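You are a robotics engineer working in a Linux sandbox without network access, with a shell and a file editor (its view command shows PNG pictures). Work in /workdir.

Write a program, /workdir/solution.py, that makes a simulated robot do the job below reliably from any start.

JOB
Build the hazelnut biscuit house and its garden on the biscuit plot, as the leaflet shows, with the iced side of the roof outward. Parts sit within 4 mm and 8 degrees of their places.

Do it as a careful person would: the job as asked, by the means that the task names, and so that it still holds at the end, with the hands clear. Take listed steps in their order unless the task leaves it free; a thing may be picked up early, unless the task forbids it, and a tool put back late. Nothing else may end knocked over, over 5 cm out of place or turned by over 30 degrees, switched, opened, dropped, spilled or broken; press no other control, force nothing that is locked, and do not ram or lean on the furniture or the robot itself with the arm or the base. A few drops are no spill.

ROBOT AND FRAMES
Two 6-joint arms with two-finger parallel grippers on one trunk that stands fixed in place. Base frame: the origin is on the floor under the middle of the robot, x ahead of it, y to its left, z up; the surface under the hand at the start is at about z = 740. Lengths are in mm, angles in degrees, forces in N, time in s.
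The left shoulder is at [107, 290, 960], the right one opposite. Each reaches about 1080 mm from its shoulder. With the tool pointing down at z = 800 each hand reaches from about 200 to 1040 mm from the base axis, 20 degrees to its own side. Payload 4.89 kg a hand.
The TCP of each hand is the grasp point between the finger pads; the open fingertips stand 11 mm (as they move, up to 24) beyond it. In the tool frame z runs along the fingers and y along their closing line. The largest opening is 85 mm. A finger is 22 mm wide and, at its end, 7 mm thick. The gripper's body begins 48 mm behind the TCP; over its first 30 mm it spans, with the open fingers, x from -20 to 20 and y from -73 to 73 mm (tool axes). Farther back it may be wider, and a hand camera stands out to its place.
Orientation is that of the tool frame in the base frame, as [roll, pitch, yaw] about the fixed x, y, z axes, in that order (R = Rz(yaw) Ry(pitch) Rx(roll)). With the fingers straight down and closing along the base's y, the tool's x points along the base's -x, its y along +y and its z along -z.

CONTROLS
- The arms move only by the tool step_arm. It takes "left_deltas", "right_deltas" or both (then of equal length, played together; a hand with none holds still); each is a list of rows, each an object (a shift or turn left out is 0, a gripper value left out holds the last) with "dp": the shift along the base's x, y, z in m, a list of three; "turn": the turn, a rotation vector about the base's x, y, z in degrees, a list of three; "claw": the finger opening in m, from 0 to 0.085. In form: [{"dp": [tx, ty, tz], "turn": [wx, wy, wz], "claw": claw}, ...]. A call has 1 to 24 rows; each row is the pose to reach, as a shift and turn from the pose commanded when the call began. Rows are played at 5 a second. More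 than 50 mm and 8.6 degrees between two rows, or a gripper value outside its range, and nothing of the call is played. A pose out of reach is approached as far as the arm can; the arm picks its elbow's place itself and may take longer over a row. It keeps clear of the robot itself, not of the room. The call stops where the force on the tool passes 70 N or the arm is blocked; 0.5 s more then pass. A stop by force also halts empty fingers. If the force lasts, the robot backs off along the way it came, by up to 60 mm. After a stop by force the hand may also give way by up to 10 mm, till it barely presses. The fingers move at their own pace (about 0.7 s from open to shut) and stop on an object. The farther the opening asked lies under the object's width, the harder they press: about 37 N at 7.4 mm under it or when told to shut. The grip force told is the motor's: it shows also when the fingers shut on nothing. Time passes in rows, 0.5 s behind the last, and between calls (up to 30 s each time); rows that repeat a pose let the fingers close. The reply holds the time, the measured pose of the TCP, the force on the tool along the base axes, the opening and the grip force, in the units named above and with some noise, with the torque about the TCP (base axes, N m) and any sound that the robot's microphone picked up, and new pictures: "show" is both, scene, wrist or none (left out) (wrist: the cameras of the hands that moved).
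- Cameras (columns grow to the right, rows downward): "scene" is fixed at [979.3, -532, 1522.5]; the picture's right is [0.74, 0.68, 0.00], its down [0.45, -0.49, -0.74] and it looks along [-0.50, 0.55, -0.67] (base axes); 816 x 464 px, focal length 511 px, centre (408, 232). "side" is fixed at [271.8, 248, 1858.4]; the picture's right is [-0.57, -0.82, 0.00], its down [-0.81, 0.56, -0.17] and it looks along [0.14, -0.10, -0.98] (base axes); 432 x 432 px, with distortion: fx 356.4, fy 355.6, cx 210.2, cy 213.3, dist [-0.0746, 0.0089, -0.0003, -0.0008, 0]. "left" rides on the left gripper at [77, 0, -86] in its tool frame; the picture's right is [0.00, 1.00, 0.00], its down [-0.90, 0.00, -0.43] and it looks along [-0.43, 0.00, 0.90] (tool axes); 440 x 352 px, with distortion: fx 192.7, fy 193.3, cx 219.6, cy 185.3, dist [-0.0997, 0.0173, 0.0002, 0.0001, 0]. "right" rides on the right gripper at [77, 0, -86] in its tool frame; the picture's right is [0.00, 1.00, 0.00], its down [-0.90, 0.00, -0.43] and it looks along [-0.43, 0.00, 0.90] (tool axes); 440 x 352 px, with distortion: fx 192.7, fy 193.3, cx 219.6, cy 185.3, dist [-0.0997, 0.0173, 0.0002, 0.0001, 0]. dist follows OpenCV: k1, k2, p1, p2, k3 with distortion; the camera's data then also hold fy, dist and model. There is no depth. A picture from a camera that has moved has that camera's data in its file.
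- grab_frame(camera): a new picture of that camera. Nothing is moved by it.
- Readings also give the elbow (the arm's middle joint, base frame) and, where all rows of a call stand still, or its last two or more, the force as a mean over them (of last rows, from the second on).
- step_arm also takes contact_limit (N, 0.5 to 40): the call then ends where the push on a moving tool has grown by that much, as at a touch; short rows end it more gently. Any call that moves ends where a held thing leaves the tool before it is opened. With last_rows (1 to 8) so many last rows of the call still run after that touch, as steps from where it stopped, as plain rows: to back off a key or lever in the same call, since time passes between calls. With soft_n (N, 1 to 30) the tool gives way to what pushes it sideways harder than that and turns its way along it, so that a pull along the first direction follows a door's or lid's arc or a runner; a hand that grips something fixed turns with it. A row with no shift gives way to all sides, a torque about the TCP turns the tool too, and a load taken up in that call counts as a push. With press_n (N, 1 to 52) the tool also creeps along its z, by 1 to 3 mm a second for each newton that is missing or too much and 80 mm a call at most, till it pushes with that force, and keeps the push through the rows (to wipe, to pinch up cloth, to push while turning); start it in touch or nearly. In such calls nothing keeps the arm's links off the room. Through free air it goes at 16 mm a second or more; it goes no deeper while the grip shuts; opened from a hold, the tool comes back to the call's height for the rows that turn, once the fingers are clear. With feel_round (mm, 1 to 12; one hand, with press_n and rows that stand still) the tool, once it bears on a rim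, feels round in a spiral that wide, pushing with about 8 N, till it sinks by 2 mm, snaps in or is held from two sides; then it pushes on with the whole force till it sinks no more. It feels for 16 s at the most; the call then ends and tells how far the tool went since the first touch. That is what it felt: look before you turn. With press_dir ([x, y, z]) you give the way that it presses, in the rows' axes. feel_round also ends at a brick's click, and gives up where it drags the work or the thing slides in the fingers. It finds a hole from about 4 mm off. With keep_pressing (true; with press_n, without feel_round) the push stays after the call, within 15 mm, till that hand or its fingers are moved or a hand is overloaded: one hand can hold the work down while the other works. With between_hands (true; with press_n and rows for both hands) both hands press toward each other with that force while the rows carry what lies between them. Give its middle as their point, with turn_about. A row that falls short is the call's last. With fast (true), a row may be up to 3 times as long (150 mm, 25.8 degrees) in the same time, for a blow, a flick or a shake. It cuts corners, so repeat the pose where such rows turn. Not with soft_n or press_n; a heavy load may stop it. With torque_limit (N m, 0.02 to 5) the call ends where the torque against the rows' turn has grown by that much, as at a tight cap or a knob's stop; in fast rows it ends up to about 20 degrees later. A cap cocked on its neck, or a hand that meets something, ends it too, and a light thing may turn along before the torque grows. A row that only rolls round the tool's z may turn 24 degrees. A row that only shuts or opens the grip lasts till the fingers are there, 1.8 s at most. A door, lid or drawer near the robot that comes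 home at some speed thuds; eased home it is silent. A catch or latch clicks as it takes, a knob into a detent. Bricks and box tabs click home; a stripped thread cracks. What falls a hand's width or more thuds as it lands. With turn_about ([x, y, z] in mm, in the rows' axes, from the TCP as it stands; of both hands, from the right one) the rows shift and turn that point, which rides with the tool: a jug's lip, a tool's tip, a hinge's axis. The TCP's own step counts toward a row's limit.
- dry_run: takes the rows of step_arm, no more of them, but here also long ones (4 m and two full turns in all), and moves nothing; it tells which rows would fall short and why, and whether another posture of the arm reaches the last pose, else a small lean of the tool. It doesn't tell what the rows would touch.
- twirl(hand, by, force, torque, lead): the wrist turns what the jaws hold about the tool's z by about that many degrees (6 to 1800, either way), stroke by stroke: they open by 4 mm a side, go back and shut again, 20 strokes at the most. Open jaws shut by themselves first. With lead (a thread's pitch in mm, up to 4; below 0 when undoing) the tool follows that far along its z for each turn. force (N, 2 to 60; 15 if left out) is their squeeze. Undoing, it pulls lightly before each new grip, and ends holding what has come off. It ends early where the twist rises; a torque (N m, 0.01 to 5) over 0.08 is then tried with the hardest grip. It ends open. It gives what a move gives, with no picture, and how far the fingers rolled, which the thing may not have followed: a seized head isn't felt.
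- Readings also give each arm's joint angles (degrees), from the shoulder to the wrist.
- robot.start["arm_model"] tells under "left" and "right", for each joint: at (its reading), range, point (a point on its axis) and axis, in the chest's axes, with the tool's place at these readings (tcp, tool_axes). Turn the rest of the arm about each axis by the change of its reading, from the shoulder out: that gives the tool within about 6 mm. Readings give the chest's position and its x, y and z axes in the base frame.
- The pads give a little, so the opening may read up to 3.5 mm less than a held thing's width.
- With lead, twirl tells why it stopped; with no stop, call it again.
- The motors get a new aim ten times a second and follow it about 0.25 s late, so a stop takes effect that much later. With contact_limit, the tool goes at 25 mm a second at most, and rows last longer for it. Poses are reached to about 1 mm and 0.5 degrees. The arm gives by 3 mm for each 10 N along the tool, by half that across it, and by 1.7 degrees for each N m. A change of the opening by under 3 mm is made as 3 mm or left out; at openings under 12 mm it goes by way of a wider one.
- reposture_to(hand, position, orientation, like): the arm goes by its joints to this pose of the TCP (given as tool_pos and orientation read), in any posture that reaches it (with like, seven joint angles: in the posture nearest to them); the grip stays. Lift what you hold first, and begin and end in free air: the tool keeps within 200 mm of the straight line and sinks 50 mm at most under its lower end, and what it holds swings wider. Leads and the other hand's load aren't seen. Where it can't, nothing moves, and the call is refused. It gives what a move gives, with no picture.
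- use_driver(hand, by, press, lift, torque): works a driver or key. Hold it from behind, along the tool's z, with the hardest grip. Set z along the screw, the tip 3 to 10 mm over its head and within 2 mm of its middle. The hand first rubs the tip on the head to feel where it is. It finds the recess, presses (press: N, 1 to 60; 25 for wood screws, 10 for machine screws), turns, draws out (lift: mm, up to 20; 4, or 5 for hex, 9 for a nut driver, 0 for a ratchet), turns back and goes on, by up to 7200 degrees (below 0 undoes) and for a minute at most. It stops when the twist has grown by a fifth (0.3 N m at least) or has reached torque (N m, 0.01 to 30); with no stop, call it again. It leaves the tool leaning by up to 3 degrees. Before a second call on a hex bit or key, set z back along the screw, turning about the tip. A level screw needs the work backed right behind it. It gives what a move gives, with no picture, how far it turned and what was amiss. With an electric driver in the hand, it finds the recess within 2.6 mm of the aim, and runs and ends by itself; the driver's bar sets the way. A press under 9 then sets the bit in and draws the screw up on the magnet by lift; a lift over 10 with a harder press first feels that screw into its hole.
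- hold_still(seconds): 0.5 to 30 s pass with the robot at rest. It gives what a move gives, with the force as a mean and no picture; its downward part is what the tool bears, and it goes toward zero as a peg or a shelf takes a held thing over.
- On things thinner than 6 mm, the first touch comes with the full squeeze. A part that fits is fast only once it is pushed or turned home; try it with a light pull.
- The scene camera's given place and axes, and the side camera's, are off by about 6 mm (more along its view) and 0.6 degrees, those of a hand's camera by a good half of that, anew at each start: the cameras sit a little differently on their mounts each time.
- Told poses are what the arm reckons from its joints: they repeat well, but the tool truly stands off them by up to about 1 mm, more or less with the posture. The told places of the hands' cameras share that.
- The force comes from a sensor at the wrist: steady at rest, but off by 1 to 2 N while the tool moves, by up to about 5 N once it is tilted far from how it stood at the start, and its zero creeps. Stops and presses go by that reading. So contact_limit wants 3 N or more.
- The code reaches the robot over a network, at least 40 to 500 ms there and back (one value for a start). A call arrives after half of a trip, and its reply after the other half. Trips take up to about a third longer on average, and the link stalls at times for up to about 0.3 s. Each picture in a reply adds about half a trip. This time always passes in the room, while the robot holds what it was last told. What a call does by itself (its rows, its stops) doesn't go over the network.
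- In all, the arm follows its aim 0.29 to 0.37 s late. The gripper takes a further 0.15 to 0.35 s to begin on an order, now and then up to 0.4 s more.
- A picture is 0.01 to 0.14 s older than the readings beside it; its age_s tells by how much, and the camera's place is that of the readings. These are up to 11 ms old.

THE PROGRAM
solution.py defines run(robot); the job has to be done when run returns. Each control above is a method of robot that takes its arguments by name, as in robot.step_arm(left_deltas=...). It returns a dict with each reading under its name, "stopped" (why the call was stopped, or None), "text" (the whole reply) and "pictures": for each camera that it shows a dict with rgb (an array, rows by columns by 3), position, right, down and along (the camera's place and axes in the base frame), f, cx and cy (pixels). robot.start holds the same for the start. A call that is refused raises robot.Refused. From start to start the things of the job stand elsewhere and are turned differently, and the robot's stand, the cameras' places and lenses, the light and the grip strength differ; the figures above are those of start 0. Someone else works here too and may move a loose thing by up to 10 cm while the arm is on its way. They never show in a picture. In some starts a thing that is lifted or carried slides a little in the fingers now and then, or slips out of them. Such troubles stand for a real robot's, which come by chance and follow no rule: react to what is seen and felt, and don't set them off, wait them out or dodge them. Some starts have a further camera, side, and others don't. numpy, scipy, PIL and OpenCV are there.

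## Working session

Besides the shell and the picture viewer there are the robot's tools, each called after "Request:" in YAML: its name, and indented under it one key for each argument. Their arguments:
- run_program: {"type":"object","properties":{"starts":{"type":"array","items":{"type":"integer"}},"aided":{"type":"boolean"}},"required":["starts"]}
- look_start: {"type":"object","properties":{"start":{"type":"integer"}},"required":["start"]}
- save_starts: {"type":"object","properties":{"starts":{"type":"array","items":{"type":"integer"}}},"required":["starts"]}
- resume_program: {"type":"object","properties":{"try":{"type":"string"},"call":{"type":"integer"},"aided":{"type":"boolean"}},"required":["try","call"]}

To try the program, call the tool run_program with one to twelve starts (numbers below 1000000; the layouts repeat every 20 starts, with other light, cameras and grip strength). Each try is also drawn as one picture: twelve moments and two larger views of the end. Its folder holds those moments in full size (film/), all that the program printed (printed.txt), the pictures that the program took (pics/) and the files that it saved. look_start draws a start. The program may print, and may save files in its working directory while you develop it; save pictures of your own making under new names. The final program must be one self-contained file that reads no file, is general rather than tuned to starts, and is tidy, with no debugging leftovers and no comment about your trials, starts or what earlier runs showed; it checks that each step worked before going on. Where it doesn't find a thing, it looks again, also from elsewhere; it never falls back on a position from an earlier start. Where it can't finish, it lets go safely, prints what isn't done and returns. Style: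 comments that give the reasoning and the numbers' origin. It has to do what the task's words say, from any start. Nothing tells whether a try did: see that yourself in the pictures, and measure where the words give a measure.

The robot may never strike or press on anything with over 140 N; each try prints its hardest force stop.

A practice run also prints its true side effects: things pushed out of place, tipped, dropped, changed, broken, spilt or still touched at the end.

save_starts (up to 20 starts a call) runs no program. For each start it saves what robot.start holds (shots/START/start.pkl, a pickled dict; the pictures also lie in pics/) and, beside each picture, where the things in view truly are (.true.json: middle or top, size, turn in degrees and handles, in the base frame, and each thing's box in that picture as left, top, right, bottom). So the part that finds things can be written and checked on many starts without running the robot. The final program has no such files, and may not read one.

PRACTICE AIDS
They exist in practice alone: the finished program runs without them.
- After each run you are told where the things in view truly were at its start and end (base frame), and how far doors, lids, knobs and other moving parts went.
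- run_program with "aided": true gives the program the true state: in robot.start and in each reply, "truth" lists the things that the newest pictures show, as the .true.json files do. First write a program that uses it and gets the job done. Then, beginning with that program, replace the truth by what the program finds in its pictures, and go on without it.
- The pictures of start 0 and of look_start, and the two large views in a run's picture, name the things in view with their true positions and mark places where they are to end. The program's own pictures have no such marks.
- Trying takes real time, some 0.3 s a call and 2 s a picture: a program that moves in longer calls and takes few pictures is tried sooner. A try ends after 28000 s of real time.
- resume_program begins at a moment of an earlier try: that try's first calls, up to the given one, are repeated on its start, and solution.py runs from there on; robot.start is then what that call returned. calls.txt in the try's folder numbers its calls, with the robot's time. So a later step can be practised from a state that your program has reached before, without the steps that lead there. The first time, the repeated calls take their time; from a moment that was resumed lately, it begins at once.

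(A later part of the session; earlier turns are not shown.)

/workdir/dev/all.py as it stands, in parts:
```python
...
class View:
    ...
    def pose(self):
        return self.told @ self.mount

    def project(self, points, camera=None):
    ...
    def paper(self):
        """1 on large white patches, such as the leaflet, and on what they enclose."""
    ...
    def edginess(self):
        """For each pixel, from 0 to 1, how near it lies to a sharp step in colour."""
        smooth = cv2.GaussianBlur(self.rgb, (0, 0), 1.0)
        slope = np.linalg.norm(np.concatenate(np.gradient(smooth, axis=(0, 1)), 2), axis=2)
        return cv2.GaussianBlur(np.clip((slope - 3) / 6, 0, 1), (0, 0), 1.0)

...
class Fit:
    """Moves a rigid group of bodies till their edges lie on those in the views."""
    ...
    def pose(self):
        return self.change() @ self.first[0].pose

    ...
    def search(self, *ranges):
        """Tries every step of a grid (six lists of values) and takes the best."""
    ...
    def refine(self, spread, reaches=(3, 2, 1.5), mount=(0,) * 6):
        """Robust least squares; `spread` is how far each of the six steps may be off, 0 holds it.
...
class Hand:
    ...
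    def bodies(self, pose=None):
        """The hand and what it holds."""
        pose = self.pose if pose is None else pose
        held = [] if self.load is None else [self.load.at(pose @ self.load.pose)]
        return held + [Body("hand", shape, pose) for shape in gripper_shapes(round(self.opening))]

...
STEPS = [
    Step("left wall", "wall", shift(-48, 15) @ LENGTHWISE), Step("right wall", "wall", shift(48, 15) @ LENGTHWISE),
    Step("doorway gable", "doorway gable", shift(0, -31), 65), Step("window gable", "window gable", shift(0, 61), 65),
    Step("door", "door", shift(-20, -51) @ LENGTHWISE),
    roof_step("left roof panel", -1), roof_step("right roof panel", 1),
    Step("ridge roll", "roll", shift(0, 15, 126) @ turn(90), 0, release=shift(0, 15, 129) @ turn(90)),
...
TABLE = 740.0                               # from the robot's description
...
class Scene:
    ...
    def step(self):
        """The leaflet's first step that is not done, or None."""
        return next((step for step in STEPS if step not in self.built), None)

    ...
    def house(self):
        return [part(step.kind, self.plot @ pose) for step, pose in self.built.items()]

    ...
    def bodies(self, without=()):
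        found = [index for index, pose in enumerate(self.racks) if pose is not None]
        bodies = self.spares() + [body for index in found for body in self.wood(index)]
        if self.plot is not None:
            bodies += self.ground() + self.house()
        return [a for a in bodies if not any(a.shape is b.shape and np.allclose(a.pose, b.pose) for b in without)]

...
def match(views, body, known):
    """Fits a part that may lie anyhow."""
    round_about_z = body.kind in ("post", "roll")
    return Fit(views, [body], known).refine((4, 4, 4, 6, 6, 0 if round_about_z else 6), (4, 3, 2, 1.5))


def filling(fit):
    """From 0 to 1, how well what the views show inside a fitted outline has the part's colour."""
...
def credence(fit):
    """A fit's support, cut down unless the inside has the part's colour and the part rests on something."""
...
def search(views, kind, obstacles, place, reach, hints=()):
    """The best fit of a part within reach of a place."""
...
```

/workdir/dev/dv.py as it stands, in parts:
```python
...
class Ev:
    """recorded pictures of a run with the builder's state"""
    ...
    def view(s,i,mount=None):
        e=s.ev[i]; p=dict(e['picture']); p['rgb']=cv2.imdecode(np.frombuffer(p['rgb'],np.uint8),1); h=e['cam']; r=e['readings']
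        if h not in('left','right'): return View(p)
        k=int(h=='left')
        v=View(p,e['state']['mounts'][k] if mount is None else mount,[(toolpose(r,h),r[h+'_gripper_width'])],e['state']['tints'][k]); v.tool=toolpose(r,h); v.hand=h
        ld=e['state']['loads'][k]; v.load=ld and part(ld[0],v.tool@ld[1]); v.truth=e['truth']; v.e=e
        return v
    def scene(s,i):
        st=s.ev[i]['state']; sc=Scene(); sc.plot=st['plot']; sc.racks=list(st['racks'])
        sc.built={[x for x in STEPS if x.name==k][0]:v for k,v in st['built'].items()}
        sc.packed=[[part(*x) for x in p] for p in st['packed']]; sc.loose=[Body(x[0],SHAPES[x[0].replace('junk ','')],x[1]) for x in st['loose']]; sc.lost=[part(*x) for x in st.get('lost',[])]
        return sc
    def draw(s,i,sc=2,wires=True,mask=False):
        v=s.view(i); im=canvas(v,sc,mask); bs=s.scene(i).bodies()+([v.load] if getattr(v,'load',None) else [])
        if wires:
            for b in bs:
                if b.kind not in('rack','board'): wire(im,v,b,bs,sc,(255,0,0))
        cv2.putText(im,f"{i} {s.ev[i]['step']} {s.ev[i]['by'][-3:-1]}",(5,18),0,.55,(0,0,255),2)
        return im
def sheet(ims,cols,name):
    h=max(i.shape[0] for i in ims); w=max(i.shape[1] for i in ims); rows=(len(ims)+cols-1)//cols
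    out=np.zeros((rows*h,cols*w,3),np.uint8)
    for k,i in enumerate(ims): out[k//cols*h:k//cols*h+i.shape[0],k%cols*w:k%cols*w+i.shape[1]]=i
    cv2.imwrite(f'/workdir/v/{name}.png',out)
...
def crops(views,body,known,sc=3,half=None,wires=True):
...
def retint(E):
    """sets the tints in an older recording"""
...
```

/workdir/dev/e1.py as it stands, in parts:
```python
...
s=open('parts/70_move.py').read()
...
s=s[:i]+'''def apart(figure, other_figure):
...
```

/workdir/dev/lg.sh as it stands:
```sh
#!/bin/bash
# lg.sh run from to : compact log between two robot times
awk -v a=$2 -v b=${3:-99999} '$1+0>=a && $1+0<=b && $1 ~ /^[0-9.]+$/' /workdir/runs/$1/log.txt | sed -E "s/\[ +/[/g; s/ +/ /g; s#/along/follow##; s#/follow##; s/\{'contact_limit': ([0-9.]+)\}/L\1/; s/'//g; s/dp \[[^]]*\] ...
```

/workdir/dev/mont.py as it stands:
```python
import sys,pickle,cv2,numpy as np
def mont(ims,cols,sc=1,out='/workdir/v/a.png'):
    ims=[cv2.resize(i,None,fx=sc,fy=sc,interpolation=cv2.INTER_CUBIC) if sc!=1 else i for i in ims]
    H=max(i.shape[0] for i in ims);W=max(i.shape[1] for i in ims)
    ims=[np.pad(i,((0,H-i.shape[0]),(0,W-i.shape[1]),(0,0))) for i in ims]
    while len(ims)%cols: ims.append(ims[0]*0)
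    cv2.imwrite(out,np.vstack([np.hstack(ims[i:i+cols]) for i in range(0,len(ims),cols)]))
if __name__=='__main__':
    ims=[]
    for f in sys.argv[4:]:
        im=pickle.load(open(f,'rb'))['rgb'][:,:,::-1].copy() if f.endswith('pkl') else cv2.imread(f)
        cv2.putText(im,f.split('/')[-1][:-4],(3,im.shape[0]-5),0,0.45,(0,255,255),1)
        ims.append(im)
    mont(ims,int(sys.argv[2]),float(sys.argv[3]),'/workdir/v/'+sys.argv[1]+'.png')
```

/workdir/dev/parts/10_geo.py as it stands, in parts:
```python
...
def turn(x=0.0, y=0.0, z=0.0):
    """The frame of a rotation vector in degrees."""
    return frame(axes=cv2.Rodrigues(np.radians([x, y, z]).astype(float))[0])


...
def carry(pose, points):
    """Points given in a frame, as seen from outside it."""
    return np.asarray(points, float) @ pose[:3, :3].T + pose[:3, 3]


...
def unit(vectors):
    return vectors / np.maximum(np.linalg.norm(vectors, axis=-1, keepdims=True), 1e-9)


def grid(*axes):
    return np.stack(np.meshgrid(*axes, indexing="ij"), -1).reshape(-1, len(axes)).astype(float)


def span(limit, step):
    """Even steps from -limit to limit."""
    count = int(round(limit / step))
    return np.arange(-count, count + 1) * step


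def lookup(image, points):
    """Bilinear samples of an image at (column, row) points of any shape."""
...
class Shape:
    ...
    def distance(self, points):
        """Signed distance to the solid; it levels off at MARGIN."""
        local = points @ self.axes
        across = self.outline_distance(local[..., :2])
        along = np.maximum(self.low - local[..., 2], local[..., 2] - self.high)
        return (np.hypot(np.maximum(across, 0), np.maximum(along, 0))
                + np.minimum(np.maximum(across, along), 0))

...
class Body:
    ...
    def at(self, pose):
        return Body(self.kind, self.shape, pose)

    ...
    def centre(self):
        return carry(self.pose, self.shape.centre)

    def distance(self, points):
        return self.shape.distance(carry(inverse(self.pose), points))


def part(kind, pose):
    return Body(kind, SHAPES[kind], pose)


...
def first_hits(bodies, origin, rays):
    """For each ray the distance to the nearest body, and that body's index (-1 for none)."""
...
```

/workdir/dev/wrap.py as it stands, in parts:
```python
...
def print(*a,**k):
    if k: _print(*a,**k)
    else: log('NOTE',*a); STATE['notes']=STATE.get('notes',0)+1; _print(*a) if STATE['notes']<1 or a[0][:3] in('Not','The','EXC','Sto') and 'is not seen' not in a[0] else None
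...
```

View /workdir/v/a.png

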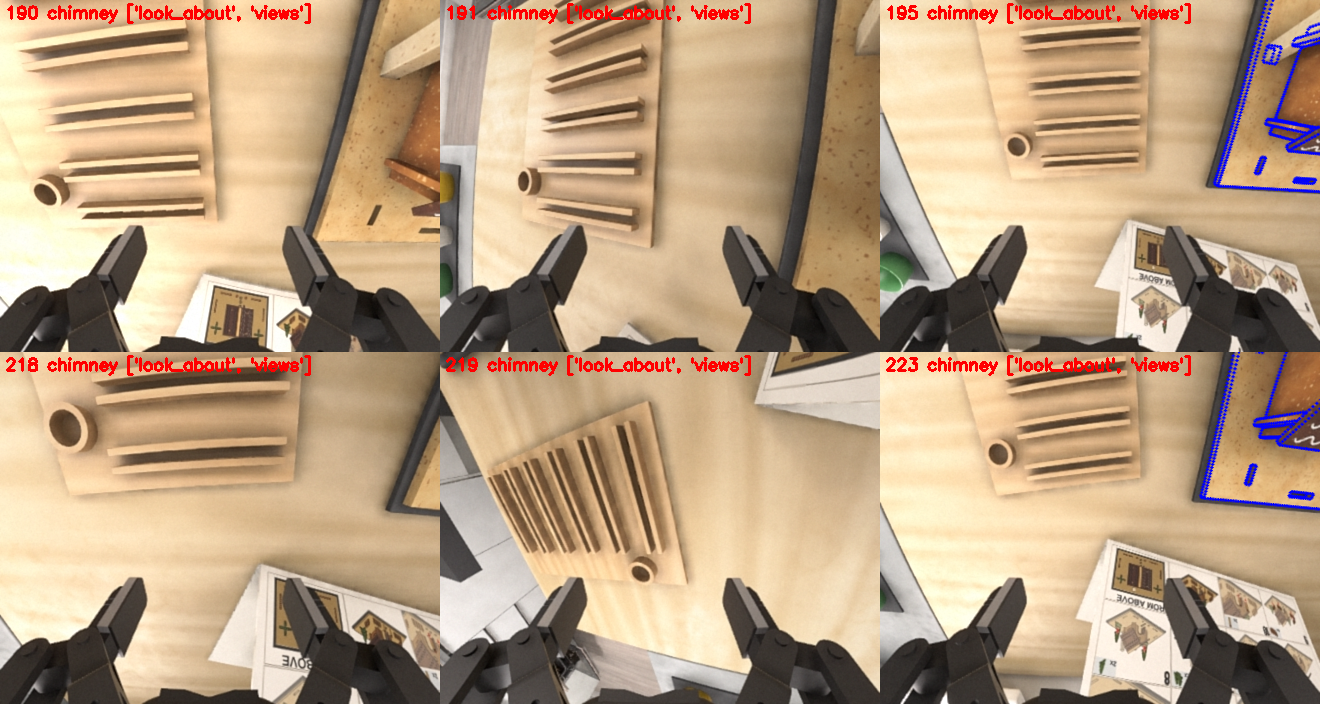

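```bash
cd /workdir/dev; python - <<'EOF'
from dv import *
E=Ev('046_start512')
idx=[i for i,e in enumerate(E.ev) if e['step']=='chimney'][:14]
print([(i,round(E.ev[i]['readings']['clock'])) for i in idx]); print(E.ev[idx[3]]['state']['lost'])
sheet([E.draw(i,1,False) for i in idx[2:8]],3,'a')
EOF
W=170 ./lg.sh 046_start512 845 865 | grep -v "fit \["; awk '$1>861 && $1<913' /workdir/runs/046_start512/log.txt | grep "fit \[" | cut -c1-170
```

```text
[(110, 840), (111, 842), (112, 870), (113, 872), (114, 875), (115, 881), (116, 886), (117, 898), (118, 900), (119, 904), (120, 908), (121, 912), (122, 932), (123, 935)]
[('chimney', array([[  -0.06,    1.  ,    0.  ,  628.76],
       [  -1.  ,   -0.06,    0.  , -142.83],
       [   0.  ,   -0.  ,    1.  ,  844.9 ],
       [   0.  ,    0.  ,    0.  ,    1.  ]]))]
 847.1 #479 r fingers/follow 2 -> [753.2 -471.3 868.9] [-179.7 0.3 93.5] F [0.3 0.6 0.4] w 18.0 2.0 
 849.1 #480 r fingers/follow 2 -> [753.3 -471.3 869. ] [-179.7 0.3 93.5] F [0.2 0.3 0.3] w 24.8 0.0 
 850.8 #481 r fingers/follow 2 -> [752.8 -470.9 869. ] [-179.7 0.3 93.5] F [0.2 0.1 0.4] w 18.0 4.2 
 852.4 #482 r along/follow 5 -> [752.7 -470.9 913.9] [-179.7 0.3 93.5] F [0.5 -0.3 -0.1] w 18.0 3.9 
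 854.2 NOTE SIMULATED DROP [work, build, bring, along] 19 25
 854.2 #483 r bring 22 -> [629.2 -142.1 957.8] [-179.8 0.1 86.8] F [0.3 -1. 0.5] w 21.6 0.1 [heard: thud]
 859.7 #484 r fingers/follow 2 -> [629.2 -142.1 957.9] [-179.9 0.1 86.8] F [0.2 -0.9 0.5] w 21.6 0.0 
 861.0 !!!!! TROUBLE the chimney slipped out of the fingers
 861.0 NOTE Chimney: the chimney slipped out of the fingers.
 861.0 #485 r fingers/follow 2 -> [629.2 -142.1 957.9] [-179.9 0.1 86.8] F [0.2 -1.1 0.5] w 26.4 0.1 
 862.4 #487 r along/follow 9 -> [629.4 -142.2 1042.5] [-179.9 0.1 86.8] F [0.5 -0.6 -0.8] w 26.4 0.1 
  886.1   fit ['work', 'find', 'sight_plot'] plot 1 step [-2.43 -1.22  0.35 -0.03  0.05  0.08]  sup 0.86 seen 606
  886.1   fit ['find', 'search', 'match'] chimney 1 step [-2.05 -4.25  0.57 -3.44 -1.22 -1.37]  sup 0.34 seen 361
  886.1   fit ['find', 'search', 'match'] chimney 1 step [ 3.3  -3.27  0.7   0.91 -7.7  -6.32]  sup 0.39 seen 351
  886.1   fit ['find', 'search', 'match'] chimney 1 step [-2.12  1.85 -0.38 -2.35  0.64  2.76]  sup 0.36 seen 350
  886.1   fit ['find', 'search', 'match'] chimney 1 step [-3.14 -8.6   2.66 -4.86 -0.3  -2.78]  sup 0.43 seen 343
  886.1   fit ['find', 'search', 'match'] chimney 1 step [ 0.07 -4.68  1.18 -8.83 -3.07  2.51]  sup 0.39 seen 321
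  886.1   fit ['find', 'search', 'match'] chimney 1 step [-0.98 -5.17  0.62  3.15 -0.73  4.69]  sup 0.42 seen 368
  886.1   fit ['find', 'search', 'match'] chimney 1 step [-1.1  -2.06  0.49  0.09  3.06  2.33]  sup 0.32 seen 192
  886.1   fit ['find', 'search', 'match'] chimney 1 step [ 1.68 -3.25 -1.96  2.37  1.75 -1.86]  sup 0.40 seen 271
  886.1   fit ['find', 'search', 'match'] chimney 1 step [-1.74 -2.82 -2.2   1.71 -1.33 -5.36]  sup 0.32 seen 215
  886.1   fit ['find', 'search', 'match'] chimney 1 step [ 0.22 -6.44 -0.89 -0.99 -0.15 -2.57]  sup 0.32 seen 304
  886.1   fit ['find', 'search', 'match'] chimney 1 step [-0.76 -0.85 -2.06 -0.24  2.48  0.59]  sup 0.24 seen 218
  886.1   fit ['find', 'search', 'match'] chimney 1 step [ 2.08 -7.93 -1.12 -1.81 -0.33 17.58]  sup 0.36 seen 297
  886.1   fit ['find', 'search', 'match'] chimney 1 step [ 0.77 -1.48 -1.3  -1.02  0.19 -1.62]  sup 0.41 seen 282
  886.1   fit ['find', 'search', 'match'] chimney 1 step [ 1.54 -0.52  0.91 -1.66 -0.99  5.33]  sup 0.29 seen 316
  886.1   fit ['find', 'search', 'match'] chimney 1 step [ 0.13 -0.08  0.53 -1.44 -0.85  2.04]  sup 0.44 seen 273
  886.1   fit ['find', 'search', 'match'] chimney 1 step [ 1.06  1.25  0.91  0.06 -0.09  1.23]  sup 0.39 seen 238
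  886.1   fit ['find', 'search', 'match'] chimney 1 step [ 0.76  1.08  0.87  0.14 -0.9   0.87]  sup 0.42 seen 272
  886.1   fit ['find', 'search', 'match'] chimney 1 step [-2.52 -3.49  0.81 -2.09  1.01 -7.47]  sup 0.44 seen 358
  886.1   fit ['find', 'search', 'match'] chimney 1 step [-2.66  3.68 -1.09 -1.83 -0.88  7.86]  sup 0.47 seen 352
  886.1   fit ['find', 'search', 'match'] chimney 1 step [ 2.61 -3.57 -1.06  1.73  0.84  7.94]  sup 0.46 seen 354
  886.1   fit ['work', 'find', 'search'] chimney 1 step [ 6.66  5.65 -0.6   0.    0.    0.02]  sup 0.25 seen 359
  886.1   fit ['work', 'find', 'search'] chimney 1 step [ 8.22 -9.84 -0.18  0.    0.    0.51]  sup 0.51 seen 335
  886.1   fit ['work', 'find', 'search'] chimney 1 step [ 7.69 -1.57  1.16  0.    0.   -0.15]  sup 0.33 seen 338
  886.1   fit ['work', 'find', 'search'] chimney 1 step [ 9.42 -1.03  1.05  0.    0.   -0.14]  sup 0.41 seen 337
  886.1   fit ['work', 'find', 'search'] chimney 1 step [-0.81 -1.05 65.5   0.15  0.1   0.  ]  sup 0.55 seen 270
  912.3   fit ['find', 'search', 'match'] chimney 1 step [ 1.62 -1.41 -0.55 -3.69  0.03  5.46]  sup 0.30 seen 813
  912.3   fit ['find', 'search', 'match'] chimney 1 step [-3.47 -2.24  0.4   0.24 -4.36  0.53]  sup 0.35 seen 844
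  912.3   fit ['find', 'search', 'match'] chimney 1 step [-1.55 -1.89 -0.4  -0.47  3.56  7.25]  sup 0.32 seen 825
  912.3   fit ['find', 'search', 'match'] chimney 1 step [ 5.33 -8.41 -1.   -0.05 -0.02 -5.17]  sup 0.44 seen 806
  912.3   fit ['find', 'search', 'match'] chimney 1 step [ 5.27 -8.4  -1.09 -0.35  0.48 -6.6 ]  sup 0.45 seen 857
  912.3   fit ['find', 'search', 'match'] chimney 1 step [-0.79  0.57  0.74 -0.06  0.31 -1.03]  sup 0.40 seen 280
  912.3   fit ['find', 'search', 'match'] chimney 1 step [ 0.89  0.54 -1.24  1.58 -1.04  0.24]  sup 0.27 seen 459
  912.3   fit ['find', 'search', 'match'] chimney 1 step [ -0.83  -3.73  -0.79  -0.18   1.14 -15.43]  sup 0.33 seen 843
  912.3   fit ['find', 'search', 'match'] chimney 1 step [ 0.38  0.4  -1.22  0.65 -0.72  3.97]  sup 0.29 seen 433
  912.3   fit ['find', 'search', 'match'] chimney 1 step [ 0.01 -3.01 -0.71 -2.65  0.29  2.02]  sup 0.23 seen 856
  912.3   fit ['find', 'search', 'match'] chimney 1 step [ 0.56 -0.25  1.34 -1.64 -0.12  2.89]  sup 0.27 seen 493
  912.3   fit ['find', 'search', 'match'] chimney 1 step [-0.58 -2.71  2.07  2.22  0.99  0.69]  sup 0.33 seen 681
  912.3   fit ['find', 'search', 'match'] chimney 1 step [ 0.37 -0.5  -0.71 -0.51  0.37  1.37]  sup 0.29 seen 486
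  912.3   fit ['find', 'search', 'match'] chimney 1 step [ 0.06 -2.48  0.25  1.93  1.42  3.09]  sup 0.25 seen 481
  912.3   fit ['find', 'search', 'match'] chimney 1 step [-1.27 -1.44  0.9   0.29 -0.39 -0.29]  sup 0.35 seen 722
  912.3   fit ['find', 'search', 'match'] chimney 1 step [-0.57  0.64 -0.3   0.01 -0.   -3.94]  sup 0.45 seen 857
  912.3   fit ['find', 'search', 'match'] chimney 1 step [-0.55 -0.6   0.31  0.01  0.01  3.77]  sup 0.45 seen 856
  912.3   fit ['find', 'search', 'match'] chimney 1 step [ 0.53  0.59  0.3  -0.   -0.01  3.69]  sup 0.45 seen 856
  912.3   fit ['work', 'find', 'search'] chimney 1 step [ 7.59 -9.97 -0.93  0.    0.    0.7 ]  sup 0.25 seen 719
  912.3   fit ['work', 'find', 'search'] chimney 1 step [ 8.84 -9.52  0.18  0.    0.   -3.65]  sup 0.28 seen 791
  912.3   fit ['work', 'find', 'search'] chimney 1 step [ 8.94 -6.16 -0.16  0.    0.   -0.03]  sup 0.33 seen 796
  912.3   fit ['work', 'find', 'search'] chimney 1 step [ 8.87 -9.23  1.09  0.    0.   -3.9 ]  sup 0.32 seen 795
  912.3   fit ['work', 'find', 'search'] chimney 1 step [ 0.02 -0.02 17.3  -0.03 -0.05  0.  ]  sup 0.45 seen 818
```

View /workdir/v/a.png

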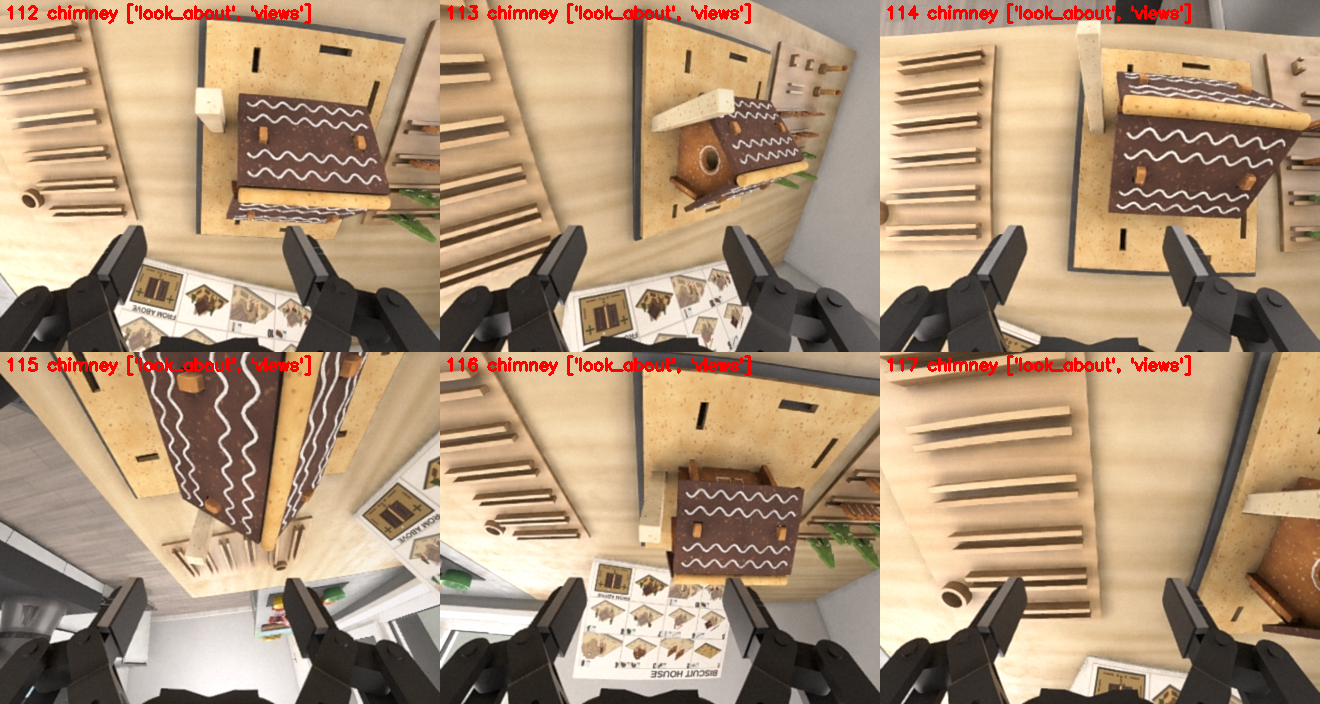

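```bash
cd /workdir/dev; cat t_ch.py | head -40; grep -l "found chimney" /workdir/runs/*/log.txt | while read f; do echo $f | cut -d/ -f4; grep "found chimney" $f | cut -c1-130; done; grep -n "chimney" parts/10_geo.py parts/30_world.py; python - <<'EOF'
from dv import *
E=Ev('046_start512'); sc=E.scene(117); V=[E.view(i) for i in range(112,117)]
body=part('chimney',sc.plot@[s for s in STEPS if s.kind=='chimney'][0].place)
ims=crops(V,body,sc.bodies())
f=Fit(V,[body],sc.bodies(),body.pose).search(span(14,2),span(14,2),span(10,5),[0],[0],span(45,15)); print(f.step[:6]); f.refine((4,4,4,6,6,6),(4,3,2,1.5)); print(f.step[:6],f.support,f.seen,filling(f))
ims+=crops(V,body.at(f.pose),sc.bodies())
sheet(ims,5,'a')
EOF
```

```text
from ch import *
ims=[]
for r,i in (CASES[3],CASES[8],CASES[10]):
    E,sc,vs,lost=load(r,i); known=sc.bodies(); obs=sc.among(known)
    for v in vs: v.clear*=1-v.paper()
    V=Votes(vs,'chimney',obs,lost.centre[:2],170)
    P=grid(lost.centre[0]+span(170,3),lost.centre[1]+span(170,3),[0]); P[:,2]=obs.heights(0)[obs.cells(P)]+9
    pts=thinned(SHAPES['chimney'].points,110); best=[]
    for yaw in range(0,90,15):
        s=V.at(carry(turn(z=yaw),pts)+P[:,None]).mean(1); k=np.argmax(s); best.append((s[k],frame(P[k])@turn(z=yaw)))
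    s,pose=max(best,key=lambda x:x[0]); f=match(vs,part('chimney',pose),known); b=part('chimney',f.pose)
    g=V.guesses()
    print(r,'upright score %.2f'%s,b.centre.round(),'cred %.2f seen %.0f'%(credence(f),f.seen),'at fit %.2f'%V.at(carry(b.pose,pts)).mean(),'guesses',[(x.centre.round(),round(float(V.at(carry(x.pose,pts)).mean()),2)) for x in g[:3]])
    for v in vs[:3]:
        im=canvas(v,1); wire(im,v,b,known,1); ims.append(im[:270,30:410])
sheet(ims,3,'a')
022_start13
 1261.2 NOTE found chimney [ 805. -133.  752.] up [0.15 0.99 0.  ] err None pictures to 184
 1322.8 NOTE found chimney [ 804. -132.  753.] up [-0.  1. -0.] err None pictures to 191
 1380.4 NOTE found chimney [ 804. -132.  753.] up [-0.  1. -0.] err None pictures to 198
 1440.0 NOTE found chimney [ 804. -132.  753.] up [ 0. -1.  0.] err None pictures to 205
 1499.8 NOTE found chimney [ 804. -132.  753.] up [ 0. -1.  0.] err None pictures to 212
 1560.7 NOTE found chimney [ 804. -131.  753.] up [ 0.06  1.   -0.  ] err None pictures to 219
 1620.1 NOTE found chimney [ 804. -132.  753.] up [-0.  1. -0.] err None pictures to 226
 1677.8 NOTE found chimney [ 804. -132.  753.] up [ 0. -1.  0.] err None pictures to 233
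 1736.0 NOTE found chimney [ 804. -132.  753.] up [ 0.   -1.01  0.  ] err None pictures to 240
 1838.8 NOTE found chimney [ 807. -131.  752.] up [ 0.2  -1.06  0.  ] err None pictures to 254
022_start4
 1297.0 NOTE found chimney [ 512. -194.  825.] up [ 0.01 -0.    1.  ] err None pictures to 161
 1373.2 NOTE found chimney [ 512. -194.  824.] up [ 0.01 -0.    1.  ] err None pictures to 171
 1448.1 NOTE found chimney [ 512. -194.  825.] up [-0.   -0.01 -1.  ] err None pictures to 181
 1522.4 NOTE found chimney [ 513. -194.  823.] up [-0.  0. -1.] err None pictures to 191
 1594.3 NOTE found chimney [ 512. -194.  815.] up [-0.01  0.    1.  ] err None pictures to 201
022_start5
 1917.1 NOTE found chimney [ 866. -181.  753.] up [0. 1. 0.] err None pictures to 302
 1955.3 NOTE found chimney [ 866. -179.  754.] up [0. 1. 0.] err None pictures to 308
 1995.9 NOTE found chimney [ 866. -179.  754.] up [0. 1. 0.] err None pictures to 314
 2036.9 NOTE found chimney [ 866. -179.  754.] up [-0. -1. -0.] err None pictures to 320
 2076.4 NOTE found chimney [ 866. -181.  753.] up [0. 1. 0.] err None pictures to 326
 2115.7 NOTE found chimney [ 866. -181.  754.] up [0. 1. 0.] err None pictures to 332
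 2164.9 NOTE found chimney [ 765. -217.  768.] up [-0.  1. -0.] err None pictures to 340
 2449.2 NOTE found chimney [ 765. -219.  768.] up [0. 1. 0.] err None pictures to 355
 2745.3 NOTE found chimney [ 757. -217.  766.] up [0. 1. 0.] err None pictures to 370
 2878.2 NOTE found chimney [ 759. -218.  766.] up [-0.17  0.98 -0.01] err None pictures to 383
027_start11
 1087.3 NOTE found chimney [ 677. -145.  825.] up [ 0.01 -0.    1.  ] err None pictures to 126
027_start12
  869.8 NOTE found chimney [ 629. -144.  815.] up [0.   0.01 1.  ] err None pictures to 127
027_start4
 1992.8 NOTE found chimney [ 511. -193.  814.] up [-0. -0.  1.] err None pictures to 220
027_start5
 1038.9 NOTE found chimney [ 698. -297.  773.] up [-0.09 -1.   -0.  ] err None pictures to 141
 1373.6 NOTE found chimney [798. -86. 765.] up [ 0.1 -1.   0. ] err None pictures to 162
 1481.5 NOTE found chimney [ 788. -158.  765.] up [-0. -1. -0.] err None pictures to 171
030_start14
 1078.8 NOTE found chimney [646.  39. 815.] up [ 0.01 -0.    1.  ] err None pictures to 134
030_start17
 1283.3 NOTE found chimney [874.  76. 743.] up [ 0.99 -0.12 -0.04] err None pictures to 183
030_start19
 1310.0 NOTE found chimney [702.   7. 768.] up [-0.  1.  0.] err None pictures to 157
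 1437.0 NOTE found chimney [707.  76. 768.] up [ 0.  1. -0.] err None pictures to 167
030_start3
 1859.8 NOTE found chimney [ 559. -363.  769.] up [-1.   -0.   -0.01] err None pictures to 199
041_start206
  572.0 NOTE found chimney [ 604. -334.  813.] up [-0.   -0.01  1.  ] err None pictures to 78
046_start508
  891.8 NOTE found chimney [694. -43. 825.] up [0.   0.01 1.  ] err None pictures to 115
046_start512
 1311.6 NOTE found chimney [ 723. -368.  755.] up [-0.  1.  0.] err None pictures to 194
 1499.1 NOTE found chimney [ 790. -366.  753.] up [0.27 0.96 0.01] err None pictures to 222
 1712.7 NOTE found chimney [ 786. -328.  754.] up [ 0.27 -0.96 -0.01] err None pictures to 241
 1829.6 NOTE found chimney [ 786. -328.  753.] up [ 0.28 -0.96 -0.01] err None pictures to 260
046_start517
  693.9 NOTE found chimney [ 709. -141.  757.] up [ 0. -1. -0.] err None pictures to 89
parts/10_geo.py:241:    "chimney": Shape([box(0, 0, 18, 18)], -9, 121, "pale"),
parts/30_world.py:19:      ("chimney", in_row(100, -100, 9))],
[ 12.   6. -10.   0.   0.  15.]
[ 11.24   4.25 -10.8   -0.84   0.19  12.84] 0.4630018909161144 210.47446769749945 0.5592857081879657
```

View /workdir/v/a.png

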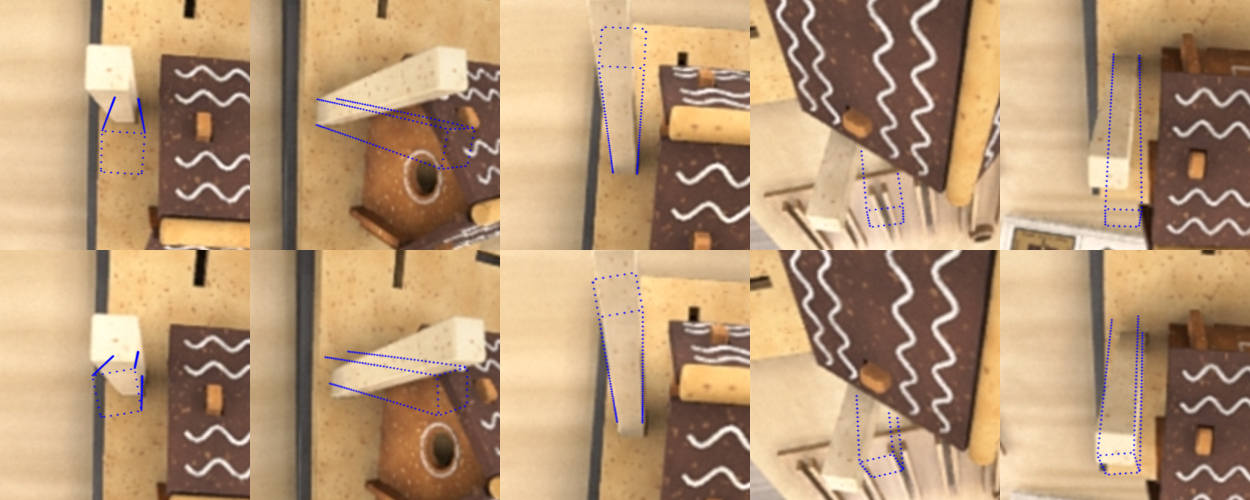

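```bash
cd /workdir/dev; grep -n "core" parts/10_geo.py; cat > t.py <<'EOF'
from dv import *
C='022s13:184 022s13:254 022s5:302 022s5:340 022s5:370 022s4:161 027s11:126 027s12:127 027s5:141 027s5:162 027s5:171 030s14:134 030s17:183 030s19:157 030s19:167 030s3:199 041s206:78 046s508:115 046s517:89 046s512:194 046s512:222 046s512:241 046s512:260'.split()
ims=[]; out=[]
for c in C:
    r,i=c.split(':'); i=int(i); E=retint(Ev(r.replace('s','_start')))
    sc=E.scene(i+1); cand=[x for x in sc.loose+sc.lost if x.kind=='chimney']
    if not cand: cand=[x for x in E.scene(i+1).house() if x.kind=='chimney']
    body=cand[-1]; known=sc.bodies([body])
    idx=[j for j in range(i-9,i+1) if 'find' in E.ev[j]['by']]; V=[E.view(j) for j in idx]
    for v in V: v.clear*=1-v.paper()
    f=match(V,body,known); b=body.at(f.pose)
    pts=carry(b.pose,b.shape.points); gaps=np.min([pts[:,2]-TABLE]+[o.distance(pts) for o in known],0)
    # interior of the faces
    e=[]
    for v in V:
        ed=v.edginess()
        for k in range(4):
            P=b.pose@turn(z=90*k); p=carry(P,grid(span(4,2),[9],np.arange(0,114,3))); s=p-v.pose[:3,3]; px=v.project(p)
            ok=(unit(s)@P[:3,1]<-0.6)&(lookup(v.clear,px)>.9)&(first_hits(known,v.pose[:3,3],unit(s))[0]>np.linalg.norm(s,axis=1)-3)
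            e+=list(lookup(ed,px[ok]))
    print(c,b.centre.round(),'sup %.2f fill %.2f cred %.2f'%(f.support,filling(f),credence(f)),'overlap',np.percentile(gaps,[0,10,25]).round(1),'edgy %.2f'%np.mean(e),len(e))
    ims.append(cv2.resize(crops(V[-5:-4],b,known)[0],(160,160))); cv2.putText(ims[-1],c,(2,14),0,.45,(0,0,255))
sheet(ims,8,'a')
EOF
python t.py
```

```text
155:        self.core = np.vstack([np.c_[flat, np.full(len(flat), z)] for z in levels]) @ self.axes.T
022s13:184 [ 807. -131.  755.] sup 0.38 fill 0.56 cred 0.38 overlap [-4.1  0.6  6.3] edgy 0.58 40Traceback (most recent call last):
  File "/workdir/dev/t.py", line 8, in <module>
    body=cand[-1]; known=sc.bodies([body])
         ~~~~^^^^
IndexError: list index out of range
```

View /workdir/v/a.png

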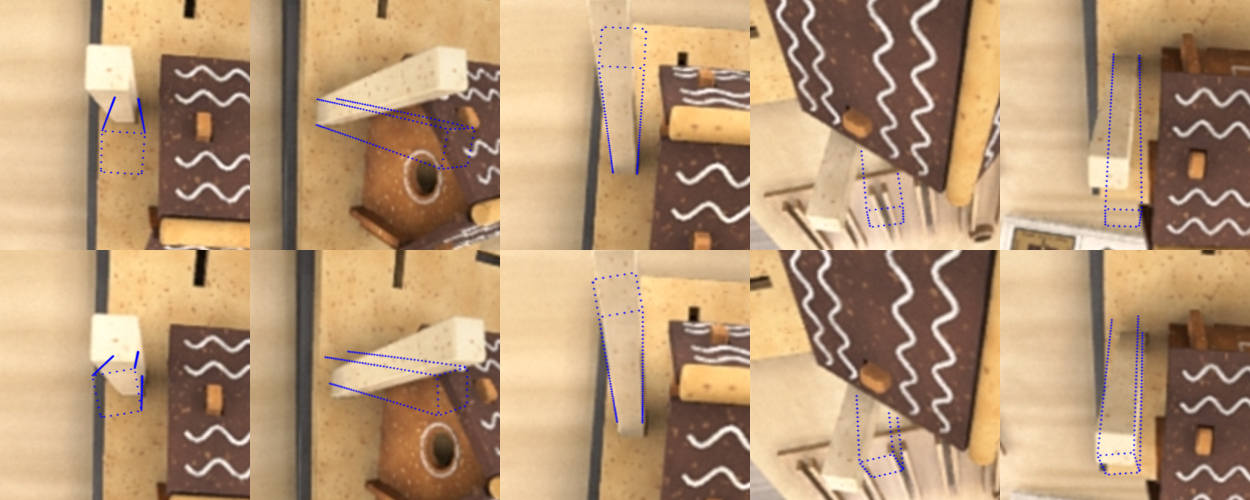

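```bash
cd /workdir/dev; sed -i 's/    body=cand\[-1\]; known/    if not cand: continue\n    body=cand[-1]; known/' t.py; python t.py
```

```text
022s13:184 [ 807. -131.  755.] sup 0.38 fill 0.56 cred 0.38 overlap [-4.1  0.6  6.3] edgy 0.58 40
022s5:302 [ 863. -183.  754.] sup 0.45 fill 0.54 cred 0.45 overlap [3.1 3.9 4.9] edgy 0.37 127
022s5:340 [ 765. -217.  768.] sup 0.78 fill 0.84 cred 0.78 overlap [-2.2 -1.8 -0.8] edgy 0.08 1540
022s5:370 [ 758. -218.  766.] sup 0.75 fill 0.81 cred 0.75 overlap [-4.8 -4.  -0.5] edgy 0.20 1902
022s4:161 [ 512. -194.  824.] sup 0.69 fill 0.64 cred 0.69 overlap [0.1 0.9 9.9] edgy 0.30 365
027s11:126 [ 677. -145.  825.] sup 0.89 fill 0.61 cred 0.89 overlap [-0.5  2.7 22.4] edgy 0.14 317
027s12:127 [ 629. -144.  815.] sup 0.77 fill 0.59 cred 0.77 overlap [-0.6 -0.2  8.2] edgy 0.20 325
027s5:141 [ 698. -297.  773.] sup 0.77 fill 0.80 cred 0.77 overlap [ 9.3 10.8 13.2] edgy 0.41 1438
027s5:162 [ 788. -161.  763.] sup 0.39 fill 0.10 cred 0.09 overlap [-5.  -3.4 -2. ] edgy 0.45 1154
030s14:134 [646.  39. 815.] sup 0.83 fill 0.56 cred 0.83 overlap [-0.5 -0.3  7.5] edgy 0.16 250
030s17:183 [874.  78. 743.] sup 0.65 fill 0.51 cred 0.65 overlap [-9.1 -8.  -5.6] edgy 0.66 374
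030s19:157 [710.  80. 768.] sup 0.40 fill 0.41 cred 0.40 overlap [-1.4 -0.9 -0.5] edgy 0.59 833
030s19:167 [708.  76. 768.] sup 0.81 fill 0.88 cred 0.81 overlap [-1.7 -1.6 -0.1] edgy 0.20 1728
030s3:199 [ 559. -364.  769.] sup 0.56 fill 0.45 cred 0.56 overlap [ 3.2  4.4 10.9] edgy 0.68 1441
041s206:78 [ 604. -334.  813.] sup 0.68 fill 0.58 cred 0.68 overlap [-4.3 -0.2 12.6] edgy 0.12 399
046s508:115 [694. -43. 825.] sup 0.83 fill 0.67 cred 0.83 overlap [-0.4 -0.2 14.6] edgy 0.18 468
046s517:89 [ 709. -141.  756.] sup 0.84 fill 0.77 cred 0.84 overlap [-1.3 -1.3  0.2] edgy 0.12 1900
046s512:194 [ 722. -362.  756.] sup 0.73 fill 0.35 cred 0.65 overlap [-1.9 -1.8 -0.9] edgy 0.79 1573
046s512:222 [ 787. -321.  753.] sup 0.43 fill 0.50 cred 0.43 overlap [-4.  -2.1  1.6] edgy 0.55 1911
046s512:241 [ 786. -328.  754.] sup 0.68 fill 0.44 cred 0.68 overlap [-3.7 -2.7 -0.4] edgy 0.64 2041
046s512:260 [ 783. -310.  753.] sup 0.55 fill 0.44 cred 0.55 overlap [-3.8 -1.9  0.3] edgy 0.61 2088
```

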